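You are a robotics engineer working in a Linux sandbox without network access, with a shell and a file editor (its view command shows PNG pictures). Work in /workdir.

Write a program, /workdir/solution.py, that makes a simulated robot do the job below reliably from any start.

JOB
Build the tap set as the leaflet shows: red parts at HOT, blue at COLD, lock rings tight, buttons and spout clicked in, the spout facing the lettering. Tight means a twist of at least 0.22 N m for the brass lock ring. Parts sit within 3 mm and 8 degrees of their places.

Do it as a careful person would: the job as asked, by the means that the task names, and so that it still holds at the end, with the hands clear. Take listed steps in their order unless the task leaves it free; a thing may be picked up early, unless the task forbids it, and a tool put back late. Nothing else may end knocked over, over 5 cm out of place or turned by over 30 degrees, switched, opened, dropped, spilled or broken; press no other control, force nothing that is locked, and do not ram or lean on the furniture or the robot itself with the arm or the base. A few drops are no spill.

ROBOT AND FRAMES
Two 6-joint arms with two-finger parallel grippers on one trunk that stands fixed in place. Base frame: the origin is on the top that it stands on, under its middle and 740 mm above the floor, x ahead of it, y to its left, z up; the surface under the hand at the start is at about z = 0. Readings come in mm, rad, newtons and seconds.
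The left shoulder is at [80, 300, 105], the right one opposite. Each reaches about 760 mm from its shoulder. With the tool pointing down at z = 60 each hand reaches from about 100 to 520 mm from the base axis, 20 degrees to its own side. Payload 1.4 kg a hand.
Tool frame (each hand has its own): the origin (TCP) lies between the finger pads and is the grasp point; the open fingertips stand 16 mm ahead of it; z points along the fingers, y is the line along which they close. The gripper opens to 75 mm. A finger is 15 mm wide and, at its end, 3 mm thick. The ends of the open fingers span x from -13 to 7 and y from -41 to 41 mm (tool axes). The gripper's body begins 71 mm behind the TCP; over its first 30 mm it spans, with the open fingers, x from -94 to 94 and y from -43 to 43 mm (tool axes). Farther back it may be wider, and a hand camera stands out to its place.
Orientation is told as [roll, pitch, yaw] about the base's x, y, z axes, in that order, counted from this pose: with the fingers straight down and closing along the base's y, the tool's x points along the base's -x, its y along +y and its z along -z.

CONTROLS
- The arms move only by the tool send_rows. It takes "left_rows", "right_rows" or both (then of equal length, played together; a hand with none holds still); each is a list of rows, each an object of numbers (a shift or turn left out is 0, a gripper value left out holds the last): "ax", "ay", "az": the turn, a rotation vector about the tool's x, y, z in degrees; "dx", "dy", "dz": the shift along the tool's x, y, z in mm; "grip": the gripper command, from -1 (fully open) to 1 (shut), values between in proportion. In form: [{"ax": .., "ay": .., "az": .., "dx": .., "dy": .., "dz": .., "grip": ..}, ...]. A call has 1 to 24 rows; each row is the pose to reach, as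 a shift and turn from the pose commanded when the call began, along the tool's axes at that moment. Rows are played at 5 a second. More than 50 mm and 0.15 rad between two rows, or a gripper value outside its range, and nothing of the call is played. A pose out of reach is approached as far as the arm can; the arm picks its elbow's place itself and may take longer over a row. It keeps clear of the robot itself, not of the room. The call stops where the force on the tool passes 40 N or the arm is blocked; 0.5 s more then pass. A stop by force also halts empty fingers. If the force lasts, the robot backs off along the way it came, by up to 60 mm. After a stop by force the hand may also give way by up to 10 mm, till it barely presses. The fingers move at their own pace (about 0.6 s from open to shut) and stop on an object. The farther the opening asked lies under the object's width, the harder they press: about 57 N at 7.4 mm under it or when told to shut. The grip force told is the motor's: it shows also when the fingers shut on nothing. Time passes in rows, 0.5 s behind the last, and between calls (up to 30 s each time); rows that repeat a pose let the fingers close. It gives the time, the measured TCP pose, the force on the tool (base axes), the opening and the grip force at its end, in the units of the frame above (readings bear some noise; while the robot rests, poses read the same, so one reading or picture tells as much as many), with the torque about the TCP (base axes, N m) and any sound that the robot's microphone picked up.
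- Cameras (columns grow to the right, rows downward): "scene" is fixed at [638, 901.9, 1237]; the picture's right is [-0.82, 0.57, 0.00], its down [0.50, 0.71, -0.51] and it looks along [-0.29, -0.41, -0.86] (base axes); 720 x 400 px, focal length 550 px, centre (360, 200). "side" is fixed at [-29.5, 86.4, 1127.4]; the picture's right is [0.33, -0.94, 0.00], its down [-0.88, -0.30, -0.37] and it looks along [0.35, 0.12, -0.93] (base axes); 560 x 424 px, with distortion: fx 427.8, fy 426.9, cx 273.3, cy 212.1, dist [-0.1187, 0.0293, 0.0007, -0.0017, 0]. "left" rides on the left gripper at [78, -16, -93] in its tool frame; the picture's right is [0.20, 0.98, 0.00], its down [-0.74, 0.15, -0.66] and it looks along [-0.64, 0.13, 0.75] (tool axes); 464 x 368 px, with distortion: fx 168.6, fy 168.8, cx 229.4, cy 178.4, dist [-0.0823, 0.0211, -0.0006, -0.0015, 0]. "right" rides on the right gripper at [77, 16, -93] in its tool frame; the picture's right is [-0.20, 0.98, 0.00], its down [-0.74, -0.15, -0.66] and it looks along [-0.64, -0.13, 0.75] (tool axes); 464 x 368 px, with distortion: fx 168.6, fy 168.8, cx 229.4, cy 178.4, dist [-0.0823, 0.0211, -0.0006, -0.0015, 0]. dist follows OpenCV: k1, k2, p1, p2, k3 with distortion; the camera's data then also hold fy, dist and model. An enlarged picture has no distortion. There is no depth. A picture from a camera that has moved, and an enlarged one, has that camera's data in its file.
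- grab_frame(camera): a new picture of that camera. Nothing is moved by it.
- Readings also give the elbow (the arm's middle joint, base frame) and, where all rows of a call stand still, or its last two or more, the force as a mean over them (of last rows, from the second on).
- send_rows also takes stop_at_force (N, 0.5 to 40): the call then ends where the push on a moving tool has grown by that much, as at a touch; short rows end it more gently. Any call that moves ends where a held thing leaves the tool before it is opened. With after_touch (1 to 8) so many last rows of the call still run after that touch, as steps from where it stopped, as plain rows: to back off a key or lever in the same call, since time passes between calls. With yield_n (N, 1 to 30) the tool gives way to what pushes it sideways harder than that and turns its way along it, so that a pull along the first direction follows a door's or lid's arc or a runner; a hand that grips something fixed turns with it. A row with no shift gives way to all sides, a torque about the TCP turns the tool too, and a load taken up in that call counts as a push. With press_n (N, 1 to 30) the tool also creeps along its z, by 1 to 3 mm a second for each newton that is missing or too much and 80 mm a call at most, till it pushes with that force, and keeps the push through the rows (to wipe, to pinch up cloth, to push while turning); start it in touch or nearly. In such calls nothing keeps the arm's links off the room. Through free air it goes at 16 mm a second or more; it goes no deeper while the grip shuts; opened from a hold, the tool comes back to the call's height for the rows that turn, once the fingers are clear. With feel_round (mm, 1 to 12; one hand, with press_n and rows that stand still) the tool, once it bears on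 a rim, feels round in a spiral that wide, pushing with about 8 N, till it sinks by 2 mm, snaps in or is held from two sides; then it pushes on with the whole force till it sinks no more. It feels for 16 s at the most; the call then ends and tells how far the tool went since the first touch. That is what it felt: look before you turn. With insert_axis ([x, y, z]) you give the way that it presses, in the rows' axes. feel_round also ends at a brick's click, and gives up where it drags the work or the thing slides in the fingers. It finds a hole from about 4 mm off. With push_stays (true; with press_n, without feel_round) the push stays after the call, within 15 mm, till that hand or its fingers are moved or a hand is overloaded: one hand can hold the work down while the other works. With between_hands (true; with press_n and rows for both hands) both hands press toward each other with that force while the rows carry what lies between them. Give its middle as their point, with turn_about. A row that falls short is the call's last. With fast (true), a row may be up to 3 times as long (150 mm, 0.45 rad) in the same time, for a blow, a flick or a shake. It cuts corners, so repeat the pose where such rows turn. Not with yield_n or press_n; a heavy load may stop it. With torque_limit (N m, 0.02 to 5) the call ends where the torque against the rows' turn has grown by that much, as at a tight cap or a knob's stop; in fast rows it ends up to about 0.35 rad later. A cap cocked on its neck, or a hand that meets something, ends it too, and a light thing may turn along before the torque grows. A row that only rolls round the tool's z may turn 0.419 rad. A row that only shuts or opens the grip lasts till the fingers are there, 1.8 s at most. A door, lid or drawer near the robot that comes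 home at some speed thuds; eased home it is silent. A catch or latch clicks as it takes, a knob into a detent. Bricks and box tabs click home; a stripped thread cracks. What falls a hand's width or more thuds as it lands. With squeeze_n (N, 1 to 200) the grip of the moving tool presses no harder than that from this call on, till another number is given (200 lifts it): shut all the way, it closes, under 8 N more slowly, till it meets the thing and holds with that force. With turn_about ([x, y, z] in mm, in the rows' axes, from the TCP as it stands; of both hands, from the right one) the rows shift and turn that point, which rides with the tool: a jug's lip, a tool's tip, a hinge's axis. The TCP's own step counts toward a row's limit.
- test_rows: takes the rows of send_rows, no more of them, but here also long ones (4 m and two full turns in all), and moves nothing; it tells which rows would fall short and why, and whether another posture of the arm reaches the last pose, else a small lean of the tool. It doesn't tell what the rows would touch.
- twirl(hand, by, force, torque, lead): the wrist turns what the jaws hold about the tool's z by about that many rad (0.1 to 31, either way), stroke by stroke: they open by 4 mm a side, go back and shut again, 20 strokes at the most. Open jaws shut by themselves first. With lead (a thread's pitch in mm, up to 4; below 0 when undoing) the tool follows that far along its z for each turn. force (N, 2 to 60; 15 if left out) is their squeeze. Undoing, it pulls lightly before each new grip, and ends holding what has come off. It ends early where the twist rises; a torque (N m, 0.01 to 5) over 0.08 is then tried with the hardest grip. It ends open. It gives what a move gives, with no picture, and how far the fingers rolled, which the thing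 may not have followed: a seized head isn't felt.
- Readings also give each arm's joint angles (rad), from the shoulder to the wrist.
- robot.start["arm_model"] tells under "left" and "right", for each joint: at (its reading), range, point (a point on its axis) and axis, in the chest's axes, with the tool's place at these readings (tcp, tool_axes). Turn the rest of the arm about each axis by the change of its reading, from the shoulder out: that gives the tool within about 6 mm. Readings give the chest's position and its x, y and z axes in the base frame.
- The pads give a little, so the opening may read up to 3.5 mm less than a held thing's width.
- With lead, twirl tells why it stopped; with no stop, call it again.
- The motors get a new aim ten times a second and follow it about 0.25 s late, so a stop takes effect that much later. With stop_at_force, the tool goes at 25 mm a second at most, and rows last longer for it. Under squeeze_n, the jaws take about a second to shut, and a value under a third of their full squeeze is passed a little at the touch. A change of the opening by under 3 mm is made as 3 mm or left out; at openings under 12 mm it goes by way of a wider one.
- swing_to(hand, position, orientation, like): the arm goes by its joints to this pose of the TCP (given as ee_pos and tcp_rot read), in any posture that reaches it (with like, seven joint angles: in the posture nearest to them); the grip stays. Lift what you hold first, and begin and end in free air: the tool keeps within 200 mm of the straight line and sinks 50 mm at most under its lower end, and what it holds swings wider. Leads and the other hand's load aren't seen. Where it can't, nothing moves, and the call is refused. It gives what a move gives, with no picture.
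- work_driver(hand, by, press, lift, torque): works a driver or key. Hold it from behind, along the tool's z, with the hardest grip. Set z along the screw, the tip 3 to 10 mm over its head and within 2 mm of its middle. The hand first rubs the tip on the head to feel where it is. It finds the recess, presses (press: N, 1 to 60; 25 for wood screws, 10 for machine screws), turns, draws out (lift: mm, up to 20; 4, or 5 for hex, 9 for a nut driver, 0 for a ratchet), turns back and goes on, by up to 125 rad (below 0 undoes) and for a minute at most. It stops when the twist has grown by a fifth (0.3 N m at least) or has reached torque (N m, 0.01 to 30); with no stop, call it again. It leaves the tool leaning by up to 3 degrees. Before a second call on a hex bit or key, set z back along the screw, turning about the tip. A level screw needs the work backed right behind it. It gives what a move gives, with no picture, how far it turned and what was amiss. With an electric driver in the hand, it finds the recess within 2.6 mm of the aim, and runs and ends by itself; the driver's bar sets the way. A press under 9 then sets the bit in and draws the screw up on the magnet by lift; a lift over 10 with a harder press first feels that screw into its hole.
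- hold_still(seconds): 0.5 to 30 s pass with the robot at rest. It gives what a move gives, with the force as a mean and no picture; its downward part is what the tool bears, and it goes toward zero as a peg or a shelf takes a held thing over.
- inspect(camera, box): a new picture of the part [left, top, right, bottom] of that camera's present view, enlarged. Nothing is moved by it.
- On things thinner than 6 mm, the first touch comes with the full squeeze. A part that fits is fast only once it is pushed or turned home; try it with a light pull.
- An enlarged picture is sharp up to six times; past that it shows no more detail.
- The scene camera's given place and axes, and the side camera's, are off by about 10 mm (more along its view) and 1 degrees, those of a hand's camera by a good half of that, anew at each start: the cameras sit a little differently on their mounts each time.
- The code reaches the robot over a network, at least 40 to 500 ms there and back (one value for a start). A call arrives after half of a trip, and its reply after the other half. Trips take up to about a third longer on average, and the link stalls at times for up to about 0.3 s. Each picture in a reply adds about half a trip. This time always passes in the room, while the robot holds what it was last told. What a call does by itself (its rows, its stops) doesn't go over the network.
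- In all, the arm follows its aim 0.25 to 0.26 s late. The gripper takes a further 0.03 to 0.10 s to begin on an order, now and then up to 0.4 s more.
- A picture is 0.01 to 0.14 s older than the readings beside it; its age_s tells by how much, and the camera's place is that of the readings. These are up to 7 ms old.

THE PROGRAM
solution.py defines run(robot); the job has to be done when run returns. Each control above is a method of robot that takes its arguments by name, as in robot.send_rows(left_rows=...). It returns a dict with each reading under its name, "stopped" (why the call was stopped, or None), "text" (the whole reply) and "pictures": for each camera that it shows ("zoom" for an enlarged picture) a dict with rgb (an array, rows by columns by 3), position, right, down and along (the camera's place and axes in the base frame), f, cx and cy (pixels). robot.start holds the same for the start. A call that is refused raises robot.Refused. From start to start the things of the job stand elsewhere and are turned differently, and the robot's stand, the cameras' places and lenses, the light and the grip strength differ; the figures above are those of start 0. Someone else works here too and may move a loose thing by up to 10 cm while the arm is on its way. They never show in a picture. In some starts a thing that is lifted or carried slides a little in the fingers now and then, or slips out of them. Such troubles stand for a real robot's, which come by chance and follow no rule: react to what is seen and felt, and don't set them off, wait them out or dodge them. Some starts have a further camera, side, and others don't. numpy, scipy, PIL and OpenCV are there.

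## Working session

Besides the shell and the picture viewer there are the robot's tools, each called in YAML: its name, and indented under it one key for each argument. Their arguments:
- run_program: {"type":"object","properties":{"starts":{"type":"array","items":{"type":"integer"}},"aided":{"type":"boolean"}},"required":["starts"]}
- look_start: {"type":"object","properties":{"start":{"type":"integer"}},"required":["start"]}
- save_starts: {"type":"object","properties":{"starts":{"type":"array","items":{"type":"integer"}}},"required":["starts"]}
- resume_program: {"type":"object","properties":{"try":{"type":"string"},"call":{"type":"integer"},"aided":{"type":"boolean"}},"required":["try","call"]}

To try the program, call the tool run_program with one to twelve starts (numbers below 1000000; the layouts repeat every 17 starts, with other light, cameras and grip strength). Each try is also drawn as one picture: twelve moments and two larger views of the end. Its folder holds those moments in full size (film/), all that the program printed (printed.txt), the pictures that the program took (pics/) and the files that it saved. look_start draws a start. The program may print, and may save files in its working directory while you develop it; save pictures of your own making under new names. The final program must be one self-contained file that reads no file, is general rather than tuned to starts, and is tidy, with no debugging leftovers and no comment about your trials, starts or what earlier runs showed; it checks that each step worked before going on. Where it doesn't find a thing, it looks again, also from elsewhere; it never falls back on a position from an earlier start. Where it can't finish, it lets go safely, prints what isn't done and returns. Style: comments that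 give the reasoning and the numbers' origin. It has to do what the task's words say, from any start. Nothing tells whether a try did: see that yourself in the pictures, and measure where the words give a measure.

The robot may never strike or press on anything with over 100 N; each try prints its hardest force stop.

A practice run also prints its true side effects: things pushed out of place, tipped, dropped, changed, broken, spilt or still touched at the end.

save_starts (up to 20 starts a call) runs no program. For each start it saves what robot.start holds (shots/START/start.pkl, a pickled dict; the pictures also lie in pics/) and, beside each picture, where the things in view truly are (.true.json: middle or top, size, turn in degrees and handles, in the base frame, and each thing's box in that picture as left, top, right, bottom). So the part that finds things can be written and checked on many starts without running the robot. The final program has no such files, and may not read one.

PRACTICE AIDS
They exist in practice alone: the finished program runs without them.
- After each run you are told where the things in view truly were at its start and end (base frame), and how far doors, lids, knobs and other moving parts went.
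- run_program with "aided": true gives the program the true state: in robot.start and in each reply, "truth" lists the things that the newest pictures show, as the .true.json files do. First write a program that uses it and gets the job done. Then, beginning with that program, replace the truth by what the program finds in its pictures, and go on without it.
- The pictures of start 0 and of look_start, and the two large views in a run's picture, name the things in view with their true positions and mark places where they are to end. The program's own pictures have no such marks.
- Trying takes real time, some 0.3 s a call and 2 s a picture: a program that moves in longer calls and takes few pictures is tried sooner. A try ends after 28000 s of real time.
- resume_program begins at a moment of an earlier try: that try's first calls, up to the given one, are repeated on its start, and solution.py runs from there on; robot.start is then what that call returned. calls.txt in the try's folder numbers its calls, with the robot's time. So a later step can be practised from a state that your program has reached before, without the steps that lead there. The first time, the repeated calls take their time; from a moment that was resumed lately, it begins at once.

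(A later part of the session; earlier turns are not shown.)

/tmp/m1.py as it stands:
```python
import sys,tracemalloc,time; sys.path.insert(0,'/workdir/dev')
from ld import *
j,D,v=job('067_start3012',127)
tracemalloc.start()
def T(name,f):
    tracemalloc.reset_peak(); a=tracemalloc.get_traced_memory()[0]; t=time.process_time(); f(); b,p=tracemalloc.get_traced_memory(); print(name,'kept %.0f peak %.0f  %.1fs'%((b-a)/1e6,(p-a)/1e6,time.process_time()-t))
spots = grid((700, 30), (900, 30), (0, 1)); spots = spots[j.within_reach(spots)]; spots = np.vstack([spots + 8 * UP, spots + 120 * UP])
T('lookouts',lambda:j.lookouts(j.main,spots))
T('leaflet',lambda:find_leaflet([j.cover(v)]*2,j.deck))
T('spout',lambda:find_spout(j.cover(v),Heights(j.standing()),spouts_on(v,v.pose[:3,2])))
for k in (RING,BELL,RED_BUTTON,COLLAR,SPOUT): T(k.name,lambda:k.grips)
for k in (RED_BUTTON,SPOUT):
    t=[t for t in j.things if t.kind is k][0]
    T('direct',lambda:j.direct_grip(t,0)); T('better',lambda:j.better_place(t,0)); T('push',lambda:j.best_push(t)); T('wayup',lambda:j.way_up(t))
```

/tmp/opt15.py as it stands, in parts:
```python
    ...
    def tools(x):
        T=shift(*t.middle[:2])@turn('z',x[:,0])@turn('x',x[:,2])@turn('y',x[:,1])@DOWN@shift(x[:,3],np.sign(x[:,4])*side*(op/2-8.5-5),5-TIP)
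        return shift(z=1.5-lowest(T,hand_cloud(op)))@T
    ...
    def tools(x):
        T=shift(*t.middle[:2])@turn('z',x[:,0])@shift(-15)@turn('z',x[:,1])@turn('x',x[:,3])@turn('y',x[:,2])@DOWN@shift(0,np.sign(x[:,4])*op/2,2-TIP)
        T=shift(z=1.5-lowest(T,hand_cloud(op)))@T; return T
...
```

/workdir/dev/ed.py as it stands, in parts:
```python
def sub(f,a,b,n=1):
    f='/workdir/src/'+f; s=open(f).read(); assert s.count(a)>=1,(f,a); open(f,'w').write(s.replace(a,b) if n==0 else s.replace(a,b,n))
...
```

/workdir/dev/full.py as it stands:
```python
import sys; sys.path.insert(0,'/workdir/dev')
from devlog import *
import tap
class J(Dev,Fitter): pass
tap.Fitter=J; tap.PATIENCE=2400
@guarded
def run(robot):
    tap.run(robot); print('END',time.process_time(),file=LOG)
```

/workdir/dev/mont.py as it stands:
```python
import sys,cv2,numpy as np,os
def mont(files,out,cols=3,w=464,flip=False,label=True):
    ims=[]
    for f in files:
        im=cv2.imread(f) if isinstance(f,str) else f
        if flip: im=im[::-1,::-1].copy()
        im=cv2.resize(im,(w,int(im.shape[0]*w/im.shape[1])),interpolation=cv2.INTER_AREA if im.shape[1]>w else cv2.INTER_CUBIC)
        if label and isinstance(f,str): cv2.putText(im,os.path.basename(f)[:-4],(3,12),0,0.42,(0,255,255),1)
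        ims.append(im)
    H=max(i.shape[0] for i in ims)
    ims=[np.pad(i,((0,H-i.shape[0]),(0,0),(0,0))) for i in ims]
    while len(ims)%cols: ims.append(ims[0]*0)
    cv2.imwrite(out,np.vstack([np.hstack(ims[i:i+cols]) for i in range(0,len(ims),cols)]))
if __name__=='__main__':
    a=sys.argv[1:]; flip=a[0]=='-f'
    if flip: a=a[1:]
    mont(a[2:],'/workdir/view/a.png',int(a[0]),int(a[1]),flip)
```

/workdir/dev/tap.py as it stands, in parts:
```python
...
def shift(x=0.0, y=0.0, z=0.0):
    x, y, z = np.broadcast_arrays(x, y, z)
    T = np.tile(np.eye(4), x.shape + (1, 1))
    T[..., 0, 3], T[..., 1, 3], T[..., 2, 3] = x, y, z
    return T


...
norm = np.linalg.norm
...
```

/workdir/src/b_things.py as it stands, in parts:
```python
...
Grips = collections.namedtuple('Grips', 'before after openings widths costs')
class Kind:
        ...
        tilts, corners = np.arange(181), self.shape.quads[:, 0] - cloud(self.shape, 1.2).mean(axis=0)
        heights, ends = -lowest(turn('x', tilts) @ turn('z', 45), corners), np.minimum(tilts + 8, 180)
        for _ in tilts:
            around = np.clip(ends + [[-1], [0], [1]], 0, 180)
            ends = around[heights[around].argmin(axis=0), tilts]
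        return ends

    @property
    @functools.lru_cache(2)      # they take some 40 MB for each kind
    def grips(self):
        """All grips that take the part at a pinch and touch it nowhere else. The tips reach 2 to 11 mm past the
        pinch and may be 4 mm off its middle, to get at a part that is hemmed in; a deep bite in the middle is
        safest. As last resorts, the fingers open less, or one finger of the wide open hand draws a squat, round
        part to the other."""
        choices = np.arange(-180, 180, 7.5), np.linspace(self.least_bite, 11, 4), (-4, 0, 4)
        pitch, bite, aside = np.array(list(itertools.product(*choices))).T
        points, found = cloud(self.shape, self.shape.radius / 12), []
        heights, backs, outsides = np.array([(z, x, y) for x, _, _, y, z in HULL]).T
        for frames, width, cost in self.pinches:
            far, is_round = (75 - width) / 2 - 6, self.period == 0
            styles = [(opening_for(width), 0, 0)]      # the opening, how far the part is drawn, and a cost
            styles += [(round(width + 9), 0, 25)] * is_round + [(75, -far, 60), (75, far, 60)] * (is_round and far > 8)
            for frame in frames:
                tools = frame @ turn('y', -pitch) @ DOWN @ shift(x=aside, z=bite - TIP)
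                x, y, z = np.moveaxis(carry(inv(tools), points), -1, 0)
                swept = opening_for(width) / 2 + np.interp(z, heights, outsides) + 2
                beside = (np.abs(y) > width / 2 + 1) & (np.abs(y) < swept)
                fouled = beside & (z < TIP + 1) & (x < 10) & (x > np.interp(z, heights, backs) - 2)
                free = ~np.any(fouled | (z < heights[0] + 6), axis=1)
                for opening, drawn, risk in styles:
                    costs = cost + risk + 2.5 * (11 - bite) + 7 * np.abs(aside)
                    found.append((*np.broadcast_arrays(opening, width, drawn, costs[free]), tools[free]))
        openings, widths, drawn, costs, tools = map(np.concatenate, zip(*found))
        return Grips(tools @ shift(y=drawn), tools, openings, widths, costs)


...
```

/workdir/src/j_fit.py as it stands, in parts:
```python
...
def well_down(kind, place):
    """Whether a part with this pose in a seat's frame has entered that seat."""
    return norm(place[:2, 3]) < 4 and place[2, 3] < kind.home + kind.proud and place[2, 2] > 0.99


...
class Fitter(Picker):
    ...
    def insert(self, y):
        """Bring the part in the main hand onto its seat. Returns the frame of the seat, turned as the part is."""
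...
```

```bash
cd /workdir; grep -E "TRACE|TOP|MEM" runs/071_start3024/log.txt | cut -c1-150; grep -n "Not done\|PATIENCE" src/*.py | head
```

```text
   1 MEM 121 now 121 ['build', 'begin', 'follow', 'aim', 'play', 'play']
   7 MEM 167 now 145 ['build', 'begin', 'follow', 'aim', 'play', 'play']
  32 MEM 187 now 160 ['see_deck', 'go_to_look', 'travel', 'route', 'plan_route', 'allows']
  80 MEM 203 now 163 ['see_deck', 'go_to_look', 'travel', 'route', 'plan_route', 'allows']
 185 MEM 275 now 208 ['go_to_look', 'travel', 'park', 'route', 'plan_route', 'allows']
 200 MEM 311 now 219 ['search', 'go_to_look', 'travel', 'route', 'plan_route', 'allows']
 256 MEM 329 now 250 ['go_to_look', 'travel', 'park', 'route', 'plan_route', 'allows']
 410 TRACE red valve 48 198 rss 250 shared 59
 410    TOP <frozen importlib._bootstrap_external>:781: size=12.0 MiB, count=75022, average=167 B
 410    TOP /workdir/dev/tap.py:597: size=9705 KiB, count=88, average=110 KiB
 410    TOP /workdir/dev/tap.py:781: size=4590 KiB, count=21, average=219 KiB
 410    TOP <frozen importlib._bootstrap>:488: size=4193 KiB, count=38609, average=111 B
 410    TOP /workdir/dev/tap.py:782: size=3865 KiB, count=6, average=644 KiB
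 467 TRACE blue valve 41 93 rss 268 shared 59
 708 TRACE lock ring 63 131 rss 263 shared 59
 708    TOP /workdir/dev/tap.py:781: size=12.5 MiB, count=24, average=532 KiB
 708    TOP <frozen importlib._bootstrap_external>:781: size=12.0 MiB, count=75007, average=168 B
 708    TOP /workdir/dev/tap.py:782: size=10.5 MiB, count=6, average=1790 KiB
 708    TOP /workdir/dev/tap.py:597: size=9792 KiB, count=114, average=85.9 KiB
 708    TOP <frozen importlib._bootstrap>:488: size=4189 KiB, count=38531, average=111 B
 975 TRACE lock ring 63 139 rss 263 shared 59
1032 TRACE bell cover 78 146 rss 250 shared 59
1032    TOP /workdir/dev/tap.py:781: size=19.9 MiB, count=24, average=850 KiB
1032    TOP /workdir/dev/tap.py:782: size=16.8 MiB, count=6, average=2862 KiB
1032    TOP <frozen importlib._bootstrap_external>:781: size=12.0 MiB, count=75007, average=168 B
1032    TOP /workdir/dev/tap.py:597: size=9860 KiB, count=129, average=76.4 KiB
1032    TOP <frozen importlib._bootstrap>:488: size=4187 KiB, count=38497, average=111 B
1086 TRACE bell cover 78 146 rss 250 shared 59
1168 TRACE cross handle 56 131 rss 271 shared 59
1168    TOP <frozen importlib._bootstrap_external>:781: size=12.0 MiB, count=75007, average=168 B
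1168    TOP /workdir/dev/tap.py:597: size=9895 KiB, count=143, average=69.2 KiB
1168    TOP /workdir/dev/tap.py:781: size=8436 KiB, count=20, average=422 KiB
1168    TOP /workdir/dev/tap.py:782: size=7103 KiB, count=7, average=1015 KiB
1168    TOP <frozen importlib._bootstrap>:488: size=4187 KiB, count=38487, average=111 B
1218 TRACE cross handle 56 112 rss 271 shared 59
1264 TRACE red button 87 166 rss 321 shared 59
1264    TOP /workdir/dev/tap.py:781: size=24.4 MiB, count=22, average=1135 KiB
1264    TOP /workdir/dev/tap.py:782: size=20.5 MiB, count=5, average=4207 KiB
1264    TOP <frozen importlib._bootstrap_external>:781: size=12.0 MiB, count=75004, average=168 B
1264    TOP /workdir/dev/tap.py:597: size=9961 KiB, count=154, average=64.7 KiB
1264    TOP <frozen importlib._bootstrap>:488: size=4185 KiB, count=38465, average=111 B
1291 MEM 357 now 357 ['fit', 'fetch', 'take', 'approach', 'go_over', 'set_grip']
1357 MEM 380 now 365 ['fit', 'insert', 'travel', 'route', 'plan_route', 'allows']
1391 TRACE blue button 133 209 rss 365 shared 59
1450 TRACE collar 98 168 rss 365 shared 59
1450    TOP /workdir/dev/tap.py:781: size=30.1 MiB, count=22, average=1399 KiB
1450    TOP /workdir/dev/tap.py:782: size=25.3 MiB, count=6, average=4320 KiB
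1450    TOP <frozen importlib._bootstrap_external>:781: size=12.0 MiB, count=75004, average=168 B
1450    TOP /workdir/dev/tap.py:597: size=10071 KiB, count=182, average=55.3 KiB
1450    TOP <frozen importlib._bootstrap>:488: size=4184 KiB, count=38444, average=111 B
1550 TRACE spout 60 119 rss 296 shared 59
1550    TOP <frozen importlib._bootstrap_external>:781: size=12.0 MiB, count=75004, average=168 B
1550    TOP /workdir/dev/tap.py:781: size=10.1 MiB, count=20, average=515 KiB
1550    TOP /workdir/dev/tap.py:597: size=10082 KiB, count=187, average=53.9 KiB
1550    TOP /workdir/dev/tap.py:782: size=8676 KiB, count=6, average=1446 KiB
1550    TOP <frozen importlib._bootstrap>:488: size=4184 KiB, count=38444, average=111 B
src/j_fit.py:7:PATIENCE = 4000      # s after which a step that has failed is not tried again; the job takes a third of that
src/j_fit.py:383:                if self.link.readings['clock'] > PATIENCE:
src/j_fit.py:417:        print('Not done: %s.' % trouble)
```

```bash
cd /workdir; cat > /tmp/e3.py <<'E'
import sys; sys.path.insert(0,'/workdir/dev')
from ed import *
sub('b_things.py',"costs[free]), tools[free]))","costs[free]), np.float32(tools[free])))")
sub('b_things.py',"return Grips(tools @ shift(y=drawn), tools, openings, widths, costs)","return Grips(tools @ np.float32(shift(y=drawn)), tools, openings, widths, costs)")
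sub('b_things.py',"they take some 40 MB for each kind","they take up to 25 MB for each kind")
sub('j_fit.py',"""    \"\"\"Whether a part with this pose in a seat's frame has entered that seat.\"\"\"
    return norm(place[:2, 3]) < 4 and""","""    \"\"\"Whether a part with this pose in a seat's frame has entered that seat. Anywhere else within 7 mm of the
    axis it would stand higher.\"\"\"
    return norm(place[:2, 3]) < 7 and""")
E
python3 /tmp/e3.py; python3 dev/build.py; python3 /tmp/m1.py; cp dev/full.py solution.py
```

```text
lookouts kept 9 peak 117  0.5s
leaflet kept 3 peak 48  1.1s
spout kept 49 peak 78  1.1s
lock ring kept 13 peak 51  0.5s
bell cover kept 8 peak 49  0.7s
red button kept 13 peak 79  1.1s
collar kept -2 peak 32  0.3s
spout kept -21 peak 16  0.9s
direct kept 19 peak 79  2.4s
better kept 0 peak 76  10.4s
push kept 0 peak 10  0.1s
wayup kept 0 peak 97  7.3s
direct kept 0 peak 31  1.1s
better kept 0 peak 76  4.3s
push kept 0 peak 10  0.2s
wayup kept 0 peak 138  3.6s
```

run_program:
  starts: [3023,3025,3026,3027,3028,3029,3030,3031,3032,3041]
  aided: true

```text
start 3023: the program ran to its end; ended at 1831 s after 1049 calls; force stops 0; side effects: none; picture: runs/072_start3023/film.png
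truly, at the start (base frame, mm): red valve middle [395.0, 135.0, 38.0], turned 14.0 degrees; silver bell cover middle [147.0, -241.0, 19.0], turned -5.0 degrees; gold cross handle middle [372.0, -517.0, 11.0], turned -38.0 degrees; blue valve middle [227.0, 195.0, 38.0], turned 139.0 degrees; silver bell cover middle [476.0, -424.0, 19.0], turned 40.0 degrees; gold cross handle middle [176.0, -457.0, 11.0], turned 90.0 degrees; gold spout collar middle [464.0, 167.0, 7.0], turned -94.0 degrees; brass lock ring middle [208.0, 269.0, 8.0], turned -139.0 degrees; red button middle [153.0, -20.0, 6.0], turned -17.0 degrees; brass lock ring middle [371.0, 217.0, 8.0], turned 81.0 degrees; blue button middle [223.0, -181.0, 6.0], turned -76.0 degrees; silver spout middle [425.0, 47.0, 18.0], turned -49.0 degrees; valve block middle [313.0, 75.0, 13.0], turned -83.0 degrees; tap set leaflet middle [594.0, -107.0, 133.0], turned -95.0 degrees
truly, at the end (base frame, mm): red valve middle [339.0, -100.0, 86.0], turned 0.0 degrees; silver bell cover middle [339.0, -100.0, 75.0], turned 170.0 degrees; gold cross handle middle [339.0, -300.0, 105.0], turned 0.0 degrees; blue valve middle [339.0, -300.0, 86.0], turned 0.0 degrees; silver bell cover middle [339.0, -300.0, 75.0], turned 57.0 degrees; gold cross handle middle [339.0, -100.0, 105.0], turned 180.0 degrees; gold spout collar middle [339.0, -201.0, 63.0], turned 170.0 degrees; brass lock ring middle [339.0, -100.0, 69.0], turned -102.0 degrees; red button middle [339.0, -100.0, 122.0], turned -51.0 degrees; brass lock ring middle [339.0, -300.0, 69.0], turned -165.0 degrees; blue button middle [339.0, -300.0, 122.0], turned -147.0 degrees; silver spout middle [302.0, -196.0, 116.0], turned -96.0 degrees; valve block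 middle [313.0, 76.0, 13.0], turned -82.0 degrees
lock ring: the right arm stopped: stopped in row 8 (right hand): the held thing left the tool; the commanded pose is now the measured one
The tap set is built.

start 3025: the program ran to its end; ended at 1730 s after 902 calls; force stops 0; side effects: none; picture: runs/072_start3025/film.png
truly, at the start (base frame, mm): red valve middle [632.0, 137.0, 38.0], turned 134.0 degrees; silver bell cover middle [156.0, -335.0, 19.0], turned 68.0 degrees; gold cross handle middle [200.0, -475.0, 11.0], turned -52.0 degrees; blue valve middle [141.0, 116.0, 38.0], turned 99.0 degrees; silver bell cover middle [292.0, -465.0, 19.0], turned 84.0 degrees; gold cross handle middle [81.0, -505.0, 11.0], turned 101.0 degrees; gold spout collar middle [423.0, 270.0, 7.0], turned 98.0 degrees; brass lock ring middle [218.0, 176.0, 8.0], turned 116.0 degrees; red button middle [227.0, -204.0, 6.0], turned 14.0 degrees; brass lock ring middle [329.0, 199.0, 8.0], turned 5.0 degrees; blue button middle [235.0, -332.0, 6.0], turned 19.0 degrees; silver spout middle [421.0, 99.0, 14.0], turned 124.0 degrees; tap set leaflet middle [568.0, -285.0, 133.0], turned -83.0 degrees; valve block middle [344.0, 55.0, 13.0], turned -90.0 degrees
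truly, at the end (base frame, mm): red valve middle [339.0, -100.0, 86.0], turned 0.0 degrees; silver bell cover middle [339.0, -100.0, 75.0], turned 49.0 degrees; gold cross handle middle [339.0, -100.0, 105.0], turned 0.0 degrees; blue valve middle [338.0, -300.0, 86.0], turned 1.0 degrees; silver bell cover middle [339.0, -300.0, 75.0], turned 111.0 degrees; gold cross handle middle [339.0, -300.0, 105.0], turned -180.0 degrees; gold spout collar middle [339.0, -199.0, 63.0], turned 37.0 degrees; brass lock ring middle [339.0, -300.0, 69.0], turned 21.0 degrees; red button middle [339.0, -100.0, 122.0], turned -23.0 degrees; brass lock ring middle [339.0, -100.0, 69.0], turned -80.0 degrees; blue button middle [338.0, -300.0, 122.0], turned 109.0 degrees; silver spout middle [302.0, -200.0, 116.0], turned -90.0 degrees; valve block middle [344.0, 54.0, 13.0], turned -90.0 degrees
lock ring: the lock ring is not where it was
The tap set is built.

start 3026: the program ran to its end; ended at 1263 s after 742 calls; force stops 0; side effects: none; picture: runs/072_start3026/film.png
truly, at the start (base frame, mm): red valve middle [408.0, 296.0, 38.0], turned -75.0 degrees; silver bell cover middle [196.0, 299.0, 19.0], turned 8.0 degrees; gold cross handle middle [221.0, -167.0, 11.0], turned -112.0 degrees; blue valve middle [121.0, 463.0, 38.0], turned 43.0 degrees; silver bell cover middle [314.0, -90.0, 19.0], turned 147.0 degrees; gold cross handle middle [223.0, -69.0, 11.0], turned -10.0 degrees; gold spout collar middle [613.0, 480.0, 7.0], turned 3.0 degrees; brass lock ring middle [361.0, 613.0, 8.0], turned 37.0 degrees; red button middle [118.0, 378.0, 6.0], turned 78.0 degrees; brass lock ring middle [233.0, 543.0, 8.0], turned -80.0 degrees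; blue button middle [121.0, 122.0, 6.0], turned -175.0 degrees; silver spout middle [406.0, 413.0, 14.0], turned 96.0 degrees; valve block middle [294.0, 455.0, 13.0], turned -90.0 degrees; tap set leaflet middle [560.0, 102.0, 133.0], turned -88.0 degrees
truly, at the end (base frame, mm): red valve middle [289.0, 300.0, 86.0], turned -90.0 degrees; silver bell cover middle [289.0, 301.0, 75.0], turned 9.0 degrees; gold cross handle middle [289.0, 100.0, 105.0], turned 1.0 degrees; blue valve middle [289.0, 100.0, 86.0], turned 0.0 degrees; silver bell cover middle [288.0, 99.0, 75.0], turned 160.0 degrees; gold cross handle middle [289.0, 300.0, 105.0], turned 90.0 degrees; gold spout collar middle [289.0, 199.0, 63.0], turned -30.0 degrees; brass lock ring middle [289.0, 100.0, 69.0], turned -102.0 degrees; red button middle [289.0, 300.0, 122.0], turned -176.0 degrees; brass lock ring middle [289.0, 300.0, 69.0], turned -147.0 degrees; blue button middle [289.0, 100.0, 122.0], turned -162.0 degrees; silver spout middle [252.0, 200.0, 116.0], turned -89.0 degrees; valve block middle [294.0, 455.0, 13.0], turned -90.0 degrees
The tap set is built.

start 3027: the program ran to its end; ended at 1562 s after 864 calls; force stops 0; side effects: none; picture: runs/072_start3027/film.png
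truly, at the start (base frame, mm): red valve middle [265.0, -119.0, 38.0], turned 97.0 degrees; silver bell cover middle [320.0, -497.0, 19.0], turned -30.0 degrees; gold cross handle middle [148.0, -547.0, 11.0], turned -168.0 degrees; blue valve middle [149.0, -157.0, 38.0], turned 38.0 degrees; silver bell cover middle [231.0, -293.0, 19.0], turned -81.0 degrees; gold cross handle middle [492.0, -636.0, 11.0], turned 34.0 degrees; gold spout collar middle [514.0, 209.0, 7.0], turned 43.0 degrees; brass lock ring middle [249.0, 191.0, 8.0], turned -28.0 degrees; red button middle [267.0, -191.0, 6.0], turned 16.0 degrees; brass lock ring middle [377.0, 182.0, 8.0], turned 83.0 degrees; blue button middle [194.0, -221.0, 6.0], turned 89.0 degrees; silver spout middle [497.0, 65.0, 14.0], turned 90.0 degrees; tap set leaflet middle [618.0, -321.0, 133.0], turned -93.0 degrees; valve block middle [344.0, 55.0, 13.0], turned -90.0 degrees
truly, at the end (base frame, mm): red valve middle [339.0, -100.0, 86.0], turned 90.0 degrees; silver bell cover middle [339.0, -300.0, 75.0], turned -58.0 degrees; gold cross handle middle [339.0, -100.0, 105.0], turned -90.0 degrees; blue valve middle [339.0, -300.0, 86.0], turned 0.0 degrees; silver bell cover middle [339.0, -100.0, 75.0], turned 91.0 degrees; gold cross handle middle [339.0, -300.0, 105.0], turned 90.0 degrees; gold spout collar middle [339.0, -200.0, 63.0], turned 176.0 degrees; brass lock ring middle [339.0, -300.0, 69.0], turned -111.0 degrees; red button middle [339.0, -100.0, 122.0], turned 57.0 degrees; brass lock ring middle [339.0, -100.0, 69.0], turned 63.0 degrees; blue button middle [339.0, -300.0, 122.0], turned 101.0 degrees; silver spout middle [302.0, -201.0, 116.0], turned -89.0 degrees; valve block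 middle [344.0, 55.0, 13.0], turned -90.0 degrees
The tap set is built.

start 3028: the program ran to its end; ended at 1215 s after 779 calls; force stops 0; side effects: none; picture: runs/072_start3028/film.png
truly, at the start (base frame, mm): red valve middle [414.0, -231.0, 38.0], turned 102.0 degrees; silver bell cover middle [412.0, -366.0, 19.0], turned 167.0 degrees; gold cross handle middle [357.0, -628.0, 11.0], turned -65.0 degrees; blue valve middle [547.0, -23.0, 38.0], turned 53.0 degrees; silver bell cover middle [209.0, -473.0, 19.0], turned -22.0 degrees; gold cross handle middle [325.0, -510.0, 11.0], turned 129.0 degrees; gold spout collar middle [439.0, 106.0, 7.0], turned 33.0 degrees; brass lock ring middle [158.0, 73.0, 8.0], turned 178.0 degrees; red button middle [121.0, -145.0, 6.0], turned -156.0 degrees; brass lock ring middle [329.0, 184.0, 8.0], turned -18.0 degrees; blue button middle [182.0, -374.0, 6.0], turned 32.0 degrees; silver spout middle [348.0, -60.0, 25.0], turned -60.0 degrees; valve block middle [252.0, -11.0, 13.0], turned -86.0 degrees; tap set leaflet middle [591.0, -320.0, 133.0], turned -91.0 degrees
truly, at the end (base frame, mm): red valve middle [339.0, -200.0, 86.0], turned 89.0 degrees; silver bell cover middle [339.0, -200.0, 75.0], turned -49.0 degrees; gold cross handle middle [338.0, -400.0, 105.0], turned 0.0 degrees; blue valve middle [338.0, -400.0, 86.0], turned -1.0 degrees; silver bell cover middle [338.0, -400.0, 75.0], turned 2.0 degrees; gold cross handle middle [339.0, -200.0, 105.0], turned 90.0 degrees; gold spout collar middle [339.0, -300.0, 63.0], turned 16.0 degrees; brass lock ring middle [339.0, -200.0, 69.0], turned 43.0 degrees; red button middle [339.0, -200.0, 122.0], turned -170.0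 degrees; brass lock ring middle [339.0, -400.0, 69.0], turned -145.0 degrees; blue button middle [338.0, -400.0, 122.0], turned -12.0 degrees; silver spout middle [302.0, -300.0, 116.0], turned -90.0 degrees; valve block middle [251.0, -11.0, 13.0], turned -86.0 degrees
The tap set is built.

start 3029: the program ran to its end; ended at 1167 s after 747 calls; force stops 0; side effects: none; picture: runs/072_start3029/film.png
truly, at the start (base frame, mm): red valve middle [406.0, 212.0, 38.0], turned 127.0 degrees; silver bell cover middle [292.0, 0.0, 19.0], turned -34.0 degrees; gold cross handle middle [409.0, -98.0, 11.0], turned -110.0 degrees; blue valve middle [148.0, 221.0, 38.0], turned 67.0 degrees; silver bell cover middle [422.0, 98.0, 19.0], turned 153.0 degrees; gold cross handle middle [232.0, -191.0, 11.0], turned -39.0 degrees; gold spout collar middle [118.0, 492.0, 7.0], turned 169.0 degrees; brass lock ring middle [230.0, 620.0, 8.0], turned -41.0 degrees; red button middle [209.0, 435.0, 6.0], turned 31.0 degrees; brass lock ring middle [361.0, 636.0, 8.0], turned -96.0 degrees; blue button middle [183.0, 266.0, 6.0], turned 34.0 degrees; silver spout middle [362.0, 413.0, 44.0], turned 69.0 degrees; tap set leaflet middle [627.0, 214.0, 133.0], turned -102.0 degrees; valve block middle [344.0, 508.0, 13.0], turned -89.0 degrees
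truly, at the end (base frame, mm): red valve middle [339.0, 350.0, 86.0], turned -179.0 degrees; silver bell cover middle [339.0, 150.0, 75.0], turned 14.0 degrees; gold cross handle middle [339.0, 350.0, 105.0], turned -90.0 degrees; blue valve middle [339.0, 150.0, 86.0], turned -179.0 degrees; silver bell cover middle [339.0, 351.0, 75.0], turned 125.0 degrees; gold cross handle middle [339.0, 150.0, 105.0], turned 0.0 degrees; gold spout collar middle [339.0, 250.0, 63.0], turned 91.0 degrees; brass lock ring middle [339.0, 150.0, 69.0], turned -61.0 degrees; red button middle [339.0, 350.0, 122.0], turned 1.0 degrees; brass lock ring middle [339.0, 350.0, 69.0], turned -148.0 degrees; blue button middle [339.0, 150.0, 122.0], turned -23.0 degrees; silver spout middle [302.0, 249.0, 116.0], turned -89.0 degrees; valve block middle [345.0, 507.0, 13.0], turned -89.0 degrees
The tap set is built.

start 3030: the program ran to its end; ended at 1370 s after 752 calls; force stops 0; side effects: none; picture: runs/072_start3030/film.png
truly, at the start (base frame, mm): red valve middle [378.0, 172.0, 38.0], turned -134.0 degrees; silver bell cover middle [155.0, -507.0, 19.0], turned 120.0 degrees; gold cross handle middle [506.0, -594.0, 11.0], turned 55.0 degrees; blue valve middle [252.0, -388.0, 38.0], turned 50.0 degrees; silver bell cover middle [315.0, -556.0, 19.0], turned 134.0 degrees; gold cross handle middle [311.0, -679.0, 11.0], turned -101.0 degrees; gold spout collar middle [177.0, 60.0, 7.0], turned -168.0 degrees; brass lock ring middle [189.0, 136.0, 8.0], turned -95.0 degrees; red button middle [145.0, -206.0, 6.0], turned -70.0 degrees; brass lock ring middle [354.0, 55.0, 8.0], turned -17.0 degrees; blue button middle [253.0, -213.0, 6.0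], turned -129.0 degrees; silver spout middle [476.0, 8.0, 14.0], turned 50.0 degrees; tap set leaflet middle [629.0, -317.0, 133.0], turned -89.0 degrees; valve block middle [353.0, -33.0, 13.0], turned -86.0 degrees
truly, at the end (base frame, mm): red valve middle [339.0, -201.0, 86.0], turned -179.0 degrees; silver bell cover middle [339.0, -400.0, 75.0], turned 157.0 degrees; gold cross handle middle [339.0, -200.0, 105.0], turned 89.0 degrees; blue valve middle [339.0, -400.0, 86.0], turned 90.0 degrees; silver bell cover middle [339.0, -201.0, 75.0], turned -154.0 degrees; gold cross handle middle [339.0, -400.0, 105.0], turned -90.0 degrees; gold spout collar middle [340.0, -301.0, 63.0], turned 119.0 degrees; brass lock ring middle [339.0, -400.0, 69.0], turned 155.0 degrees; red button middle [339.0, -201.0, 122.0], turned -53.0 degrees; brass lock ring middle [339.0, -200.0, 69.0], turned -67.0 degrees; blue button middle [339.0, -400.0, 122.0], turned -144.0 degrees; silver spout middle [302.0, -301.0, 116.0], turned -89.0 degrees; valve block middle [352.0, -33.0, 13.0], turned -86.0 degrees
The tap set is built.

start 3031: the program ran to its end; ended at 1365 s after 814 calls; force stops 0; side effects: none; picture: runs/072_start3031/film.png
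truly, at the start (base frame, mm): red valve middle [218.0, -254.0, 38.0], turned 57.0 degrees; silver bell cover middle [461.0, -582.0, 19.0], turned -175.0 degrees; gold cross handle middle [427.0, -686.0, 11.0], turned 18.0 degrees; blue valve middle [272.0, -299.0, 38.0], turned 105.0 degrees; silver bell cover middle [295.0, -681.0, 19.0], turned 1.0 degrees; gold cross handle middle [119.0, -426.0, 11.0], turned 139.0 degrees; gold spout collar middle [491.0, 47.0, 7.0], turned 152.0 degrees; brass lock ring middle [121.0, 89.0, 8.0], turned 89.0 degrees; red button middle [209.0, -193.0, 6.0], turned -142.0 degrees; brass lock ring middle [292.0, 103.0, 8.0], turned -18.0 degrees; blue button middle [266.0, -226.0, 6.0], turned -48.0 degrees; silver spout middle [361.0, -78.0, 72.0], turned -10.0 degrees; tap set leaflet middle [609.0, -268.0, 133.0], turned -69.0 degrees; valve block middle [304.0, -27.0, 13.0], turned -100.0 degrees
truly, at the end (base frame, mm): red valve middle [339.0, -200.0, 86.0], turned 0.0 degrees; silver bell cover middle [338.0, -200.0, 75.0], turned 179.0 degrees; gold cross handle middle [339.0, -399.0, 105.0], turned 90.0 degrees; blue valve middle [339.0, -400.0, 86.0], turned 90.0 degrees; silver bell cover middle [338.0, -400.0, 75.0], turned 40.0 degrees; gold cross handle middle [339.0, -200.0, 105.0], turned 89.0 degrees; gold spout collar middle [339.0, -300.0, 63.0], turned 153.0 degrees; brass lock ring middle [339.0, -400.0, 69.0], turned -27.0 degrees; red button middle [339.0, -200.0, 122.0], turned -143.0 degrees; brass lock ring middle [339.0, -200.0, 69.0], turned 16.0 degrees; blue button middle [339.0, -400.0, 122.0], turned -60.0 degrees; silver spout middle [302.0, -300.0, 116.0], turned -90.0 degrees; valve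 block middle [303.0, -28.0, 13.0], turned -100.0 degrees
bell cover: the bell cover is not where it was
The tap set is built.

start 3032: the program ran to its end; ended at 1416 s after 800 calls; force stops 0; side effects: none; picture: runs/072_start3032/film.png
truly, at the start (base frame, mm): red valve middle [109.0, -68.0, 38.0], turned -40.0 degrees; silver bell cover middle [412.0, -630.0, 19.0], turned 42.0 degrees; gold cross handle middle [342.0, -512.0, 11.0], turned -37.0 degrees; blue valve middle [178.0, -29.0, 38.0], turned 107.0 degrees; silver bell cover middle [490.0, -541.0, 19.0], turned 80.0 degrees; gold cross handle middle [128.0, -589.0, 11.0], turned -85.0 degrees; gold spout collar middle [507.0, 77.0, 7.0], turned -29.0 degrees; brass lock ring middle [157.0, 136.0, 8.0], turned -8.0 degrees; red button middle [206.0, -140.0, 6.0], turned 107.0 degrees; brass lock ring middle [263.0, 219.0, 8.0], turned -64.0 degrees; blue button middle [214.0, -263.0, 6.0], turned -107.0 degrees; silver spout middle [422.0, 5.0, 14.0], turned -15.0 degrees; tap set leaflet middle [637.0, -239.0, 133.0], turned -100.0 degrees; valve block middle [344.0, 55.0, 13.0], turned -90.0 degrees
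truly, at the end (base frame, mm): red valve middle [339.0, -100.0, 86.0], turned -89.0 degrees; silver bell cover middle [338.0, -300.0, 75.0], turned 86.0 degrees; gold cross handle middle [339.0, -100.0, 105.0], turned 0.0 degrees; blue valve middle [339.0, -300.0, 86.0], turned 0.0 degrees; silver bell cover middle [339.0, -100.0, 75.0], turned 141.0 degrees; gold cross handle middle [339.0, -300.0, 105.0], turned 0.0 degrees; gold spout collar middle [338.0, -200.0, 63.0], turned -56.0 degrees; red button middle [339.0, -100.0, 122.0], turned 81.0 degrees; brass lock ring middle [339.0, -300.0, 69.0], turned -180.0 degrees; blue button middle [339.0, -300.0, 122.0], turned -180.0 degrees; silver spout middle [302.0, -199.0, 116.0], turned -91.0 degrees; valve block middle [344.0, 55.0, 13.0], turned -90.0 degrees
The tap set is built.

start 3041: the program ran to its end; ended at 1622 s after 933 calls; force stops 0; side effects: none; picture: runs/072_start3041/film.png
truly, at the start (base frame, mm): red valve middle [218.0, 205.0, 38.0], turned 20.0 degrees; silver bell cover middle [217.0, -433.0, 19.0], turned 169.0 degrees; gold cross handle middle [87.0, -626.0, 11.0], turned -61.0 degrees; blue valve middle [9.0, -122.0, 38.0], turned 21.0 degrees; silver bell cover middle [244.0, -559.0, 19.0], turned 166.0 degrees; gold cross handle middle [322.0, -260.0, 11.0], turned -133.0 degrees; gold spout collar middle [378.0, 91.0, 7.0], turned 115.0 degrees; brass lock ring middle [-19.0, 207.0, 8.0], turned 46.0 degrees; red button middle [122.0, -127.0, 6.0], turned 16.0 degrees; brass lock ring middle [162.0, 180.0, 8.0], turned 62.0 degrees; blue button middle [159.0, -238.0, 6.0], turned 140.0 degrees; silver spout middle [262.0, -9.0, 72.0], turned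 -2.0 degrees; tap set leaflet middle [517.0, -198.0, 133.0], turned -95.0 degrees; valve block middle [199.0, 33.0, 13.0], turned -92.0 degrees
truly, at the end (base frame, mm): red valve middle [239.0, -101.0, 86.0], turned 90.0 degrees; silver bell cover middle [239.0, -100.0, 75.0], turned -101.0 degrees; gold cross handle middle [239.0, -300.0, 105.0], turned 0.0 degrees; blue valve middle [239.0, -300.0, 86.0], turned 0.0 degrees; silver bell cover middle [238.0, -301.0, 75.0], turned -140.0 degrees; gold cross handle middle [239.0, -100.0, 105.0], turned -180.0 degrees; gold spout collar middle [239.0, -200.0, 63.0], turned -163.0 degrees; brass lock ring middle [239.0, -300.0, 69.0], turned 58.0 degrees; red button middle [239.0, -101.0, 122.0], turned -14.0 degrees; brass lock ring middle [239.0, -100.0, 69.0], turned 16.0 degrees; blue button middle [239.0, -300.0, 122.0], turned 147.0 degrees; silver spout middle [202.0, -200.0, 116.0], turned -90.0 degrees; valve block middle [200.0, 33.0, 13.0], turned -93.0 degrees
blue button: the right arm cannot get there
blue button: the left arm cannot get there
The tap set is built.
```

```bash
cd /workdir; awk '/STEP spout/{f=1} f' runs/072_start3023/log.txt | grep -v " try \| seed " | cut -c1-190 | tail -42; python3 dev/mont.py 3 560 $(ls runs/072_start3023/*_on.jpg | tail -6)
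```

```text
1650 low [-0.34 -0.13 11.55  0.83 -0.18 -0.01] [-0.98 -1.74]
1654 low [-0.38  4.07 11.07  1.04  0.45 -0.2 ] [0.98 1.74]
1659 low [-0.26  1.6  11.01  0.49 -0.14 -0.16] [-2.   -0.03]
1668 low [ 2.21 -0.41 10.84  0.55 -0.47 -0.08] [ 1.02 -1.72]
1674 #177 held spout 0.57 [  4.41 -19.88   1.55 -10.11  -1.7   -4.35] [-76.94 -37.85  66.3 ]
1674 #178 seat seat 0.69 [-0.56 -1.05  0.91  0.    0.09 -0.02]
1686 low [ 2.96 -0.65 10.83 -0.11 -0.49 -0.1 ] [0. 0.]
1695 low [ 4.2  -0.21 11.13 -0.06 -0.39 -0.11] [3.45 0.57]
1704 low [ 0.93  2.44 12.8   0.1  -1.29 -0.24] [-2.22  2.71]
1712 low [-0.17 -3.45  9.65  0.05 -0.59 -0.01] [-1.23 -3.28]
1720 low [ 3.1   1.28 11.34 -0.24 -0.68 -0.36] [1.23 3.28]
1729 low [-0.55  0.1  12.13  0.33 -0.97  0.02] [-3.45 -0.57]
1736 low [ 2.88 -2.71 10.14  0.1  -0.29  0.01] [ 2.22 -2.71]
1743 #179 held spout 0.68 [ 6.73  0.74  3.12 -0.19 -4.85 -1.25] [-78.72 -31.34  63.13]
1743 #180 seat seat 0.71 [-0.74 -1.73  0.62 -0.    0.01  0.1 ]
1754 low [-0.46  1.   -4.08  0.04 -0.31  0.18] [0. 0.]
1757 MOVED silver spout [ 321. -168.  120.] -> [ 318. -164.  115.] yaw -150.0 -150.0 tilt 4 since 1755
1759 grip right spout [ 319.99 -164.66  112.6 ] lean 11.10 opening 37
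1761 spare 172.75
1766 #181 seat seat 0.72 [ 0.07  0.08  0.22 -0.05  0.09  0.09]
1766 #182 on spout 0.65 [ 0.54  0.46  0.93 -0.08 -0.99 -0.18]
1781 in [ 0.03 -0.14 -0.73  0.04  0.04  0.  ]
1782 turn spout -59.64 -59.91 0.00 [ 0.54  0.46  0.93 -0.07 -0.99 -0.  ] [-0.39  0.   77.97]
1794 press 8 [1.6 0.5 7.7] [-1.06  0.38 -7.08  0.03  0.22  0.03]
1795 press 13 [ 1.   0.7 11.1] [-1.22  0.47 -7.59 -0.03  0.1   0.02]
1797 press 18 [ 0.   0.6 16.5] [-1.31  0.18 -8.18 -0.03  0.16 -0.09]
1798 press 23 [ 1.  -0.2 22.2] [-1.48  0.48 -8.68 -0.02  0.22  0.02]
1800 >> send_rows {'heard': 'snap'}
1800 press 28 [-0.5 -0.3 24.3] [ -1.23  -0.3  -11.47  -0.3    0.46  -0.02]
1807 #183 seat seat 0.69 [-0.12 -0.65  1.09 -0.01  0.06 -0.15]
1807 #184 on spout 0.61 [ 2.79  0.52 -0.92 -0.35 -0.77 -5.73]
1807 confirm [ 2.78  0.53 -0.92 -0.35 -0.77 -5.56]
1814 #185 seat seat 0.66 [ 0.06 -0.43  1.67 -0.03 -0.   -0.21]
1814 #186 on spout 0.59 [ 0.89  0.68 -0.83 -0.18 -0.05  0.02]
1814 confirm [ 0.95  0.59 -0.83 -0.18 -0.04 -5.33]
1820 #187 seat seat 0.59 [-0.71  0.54  0.36  0.12  0.11  0.05]
1820 #188 on cross handle 0.60 [-0.2   0.87  1.07 -1.65 -0.13  0.1 ]
1820 askew 0.05
1825 #189 seat seat 0.62 [-0.27 -0.68 -0.09 -0.05  0.   -0.16]
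1825 #190 on cross handle 0.56 [-0.33  1.02  1.   -1.74  0.21 -0.5 ]
1825 askew -0.35
END 217.900111126
```

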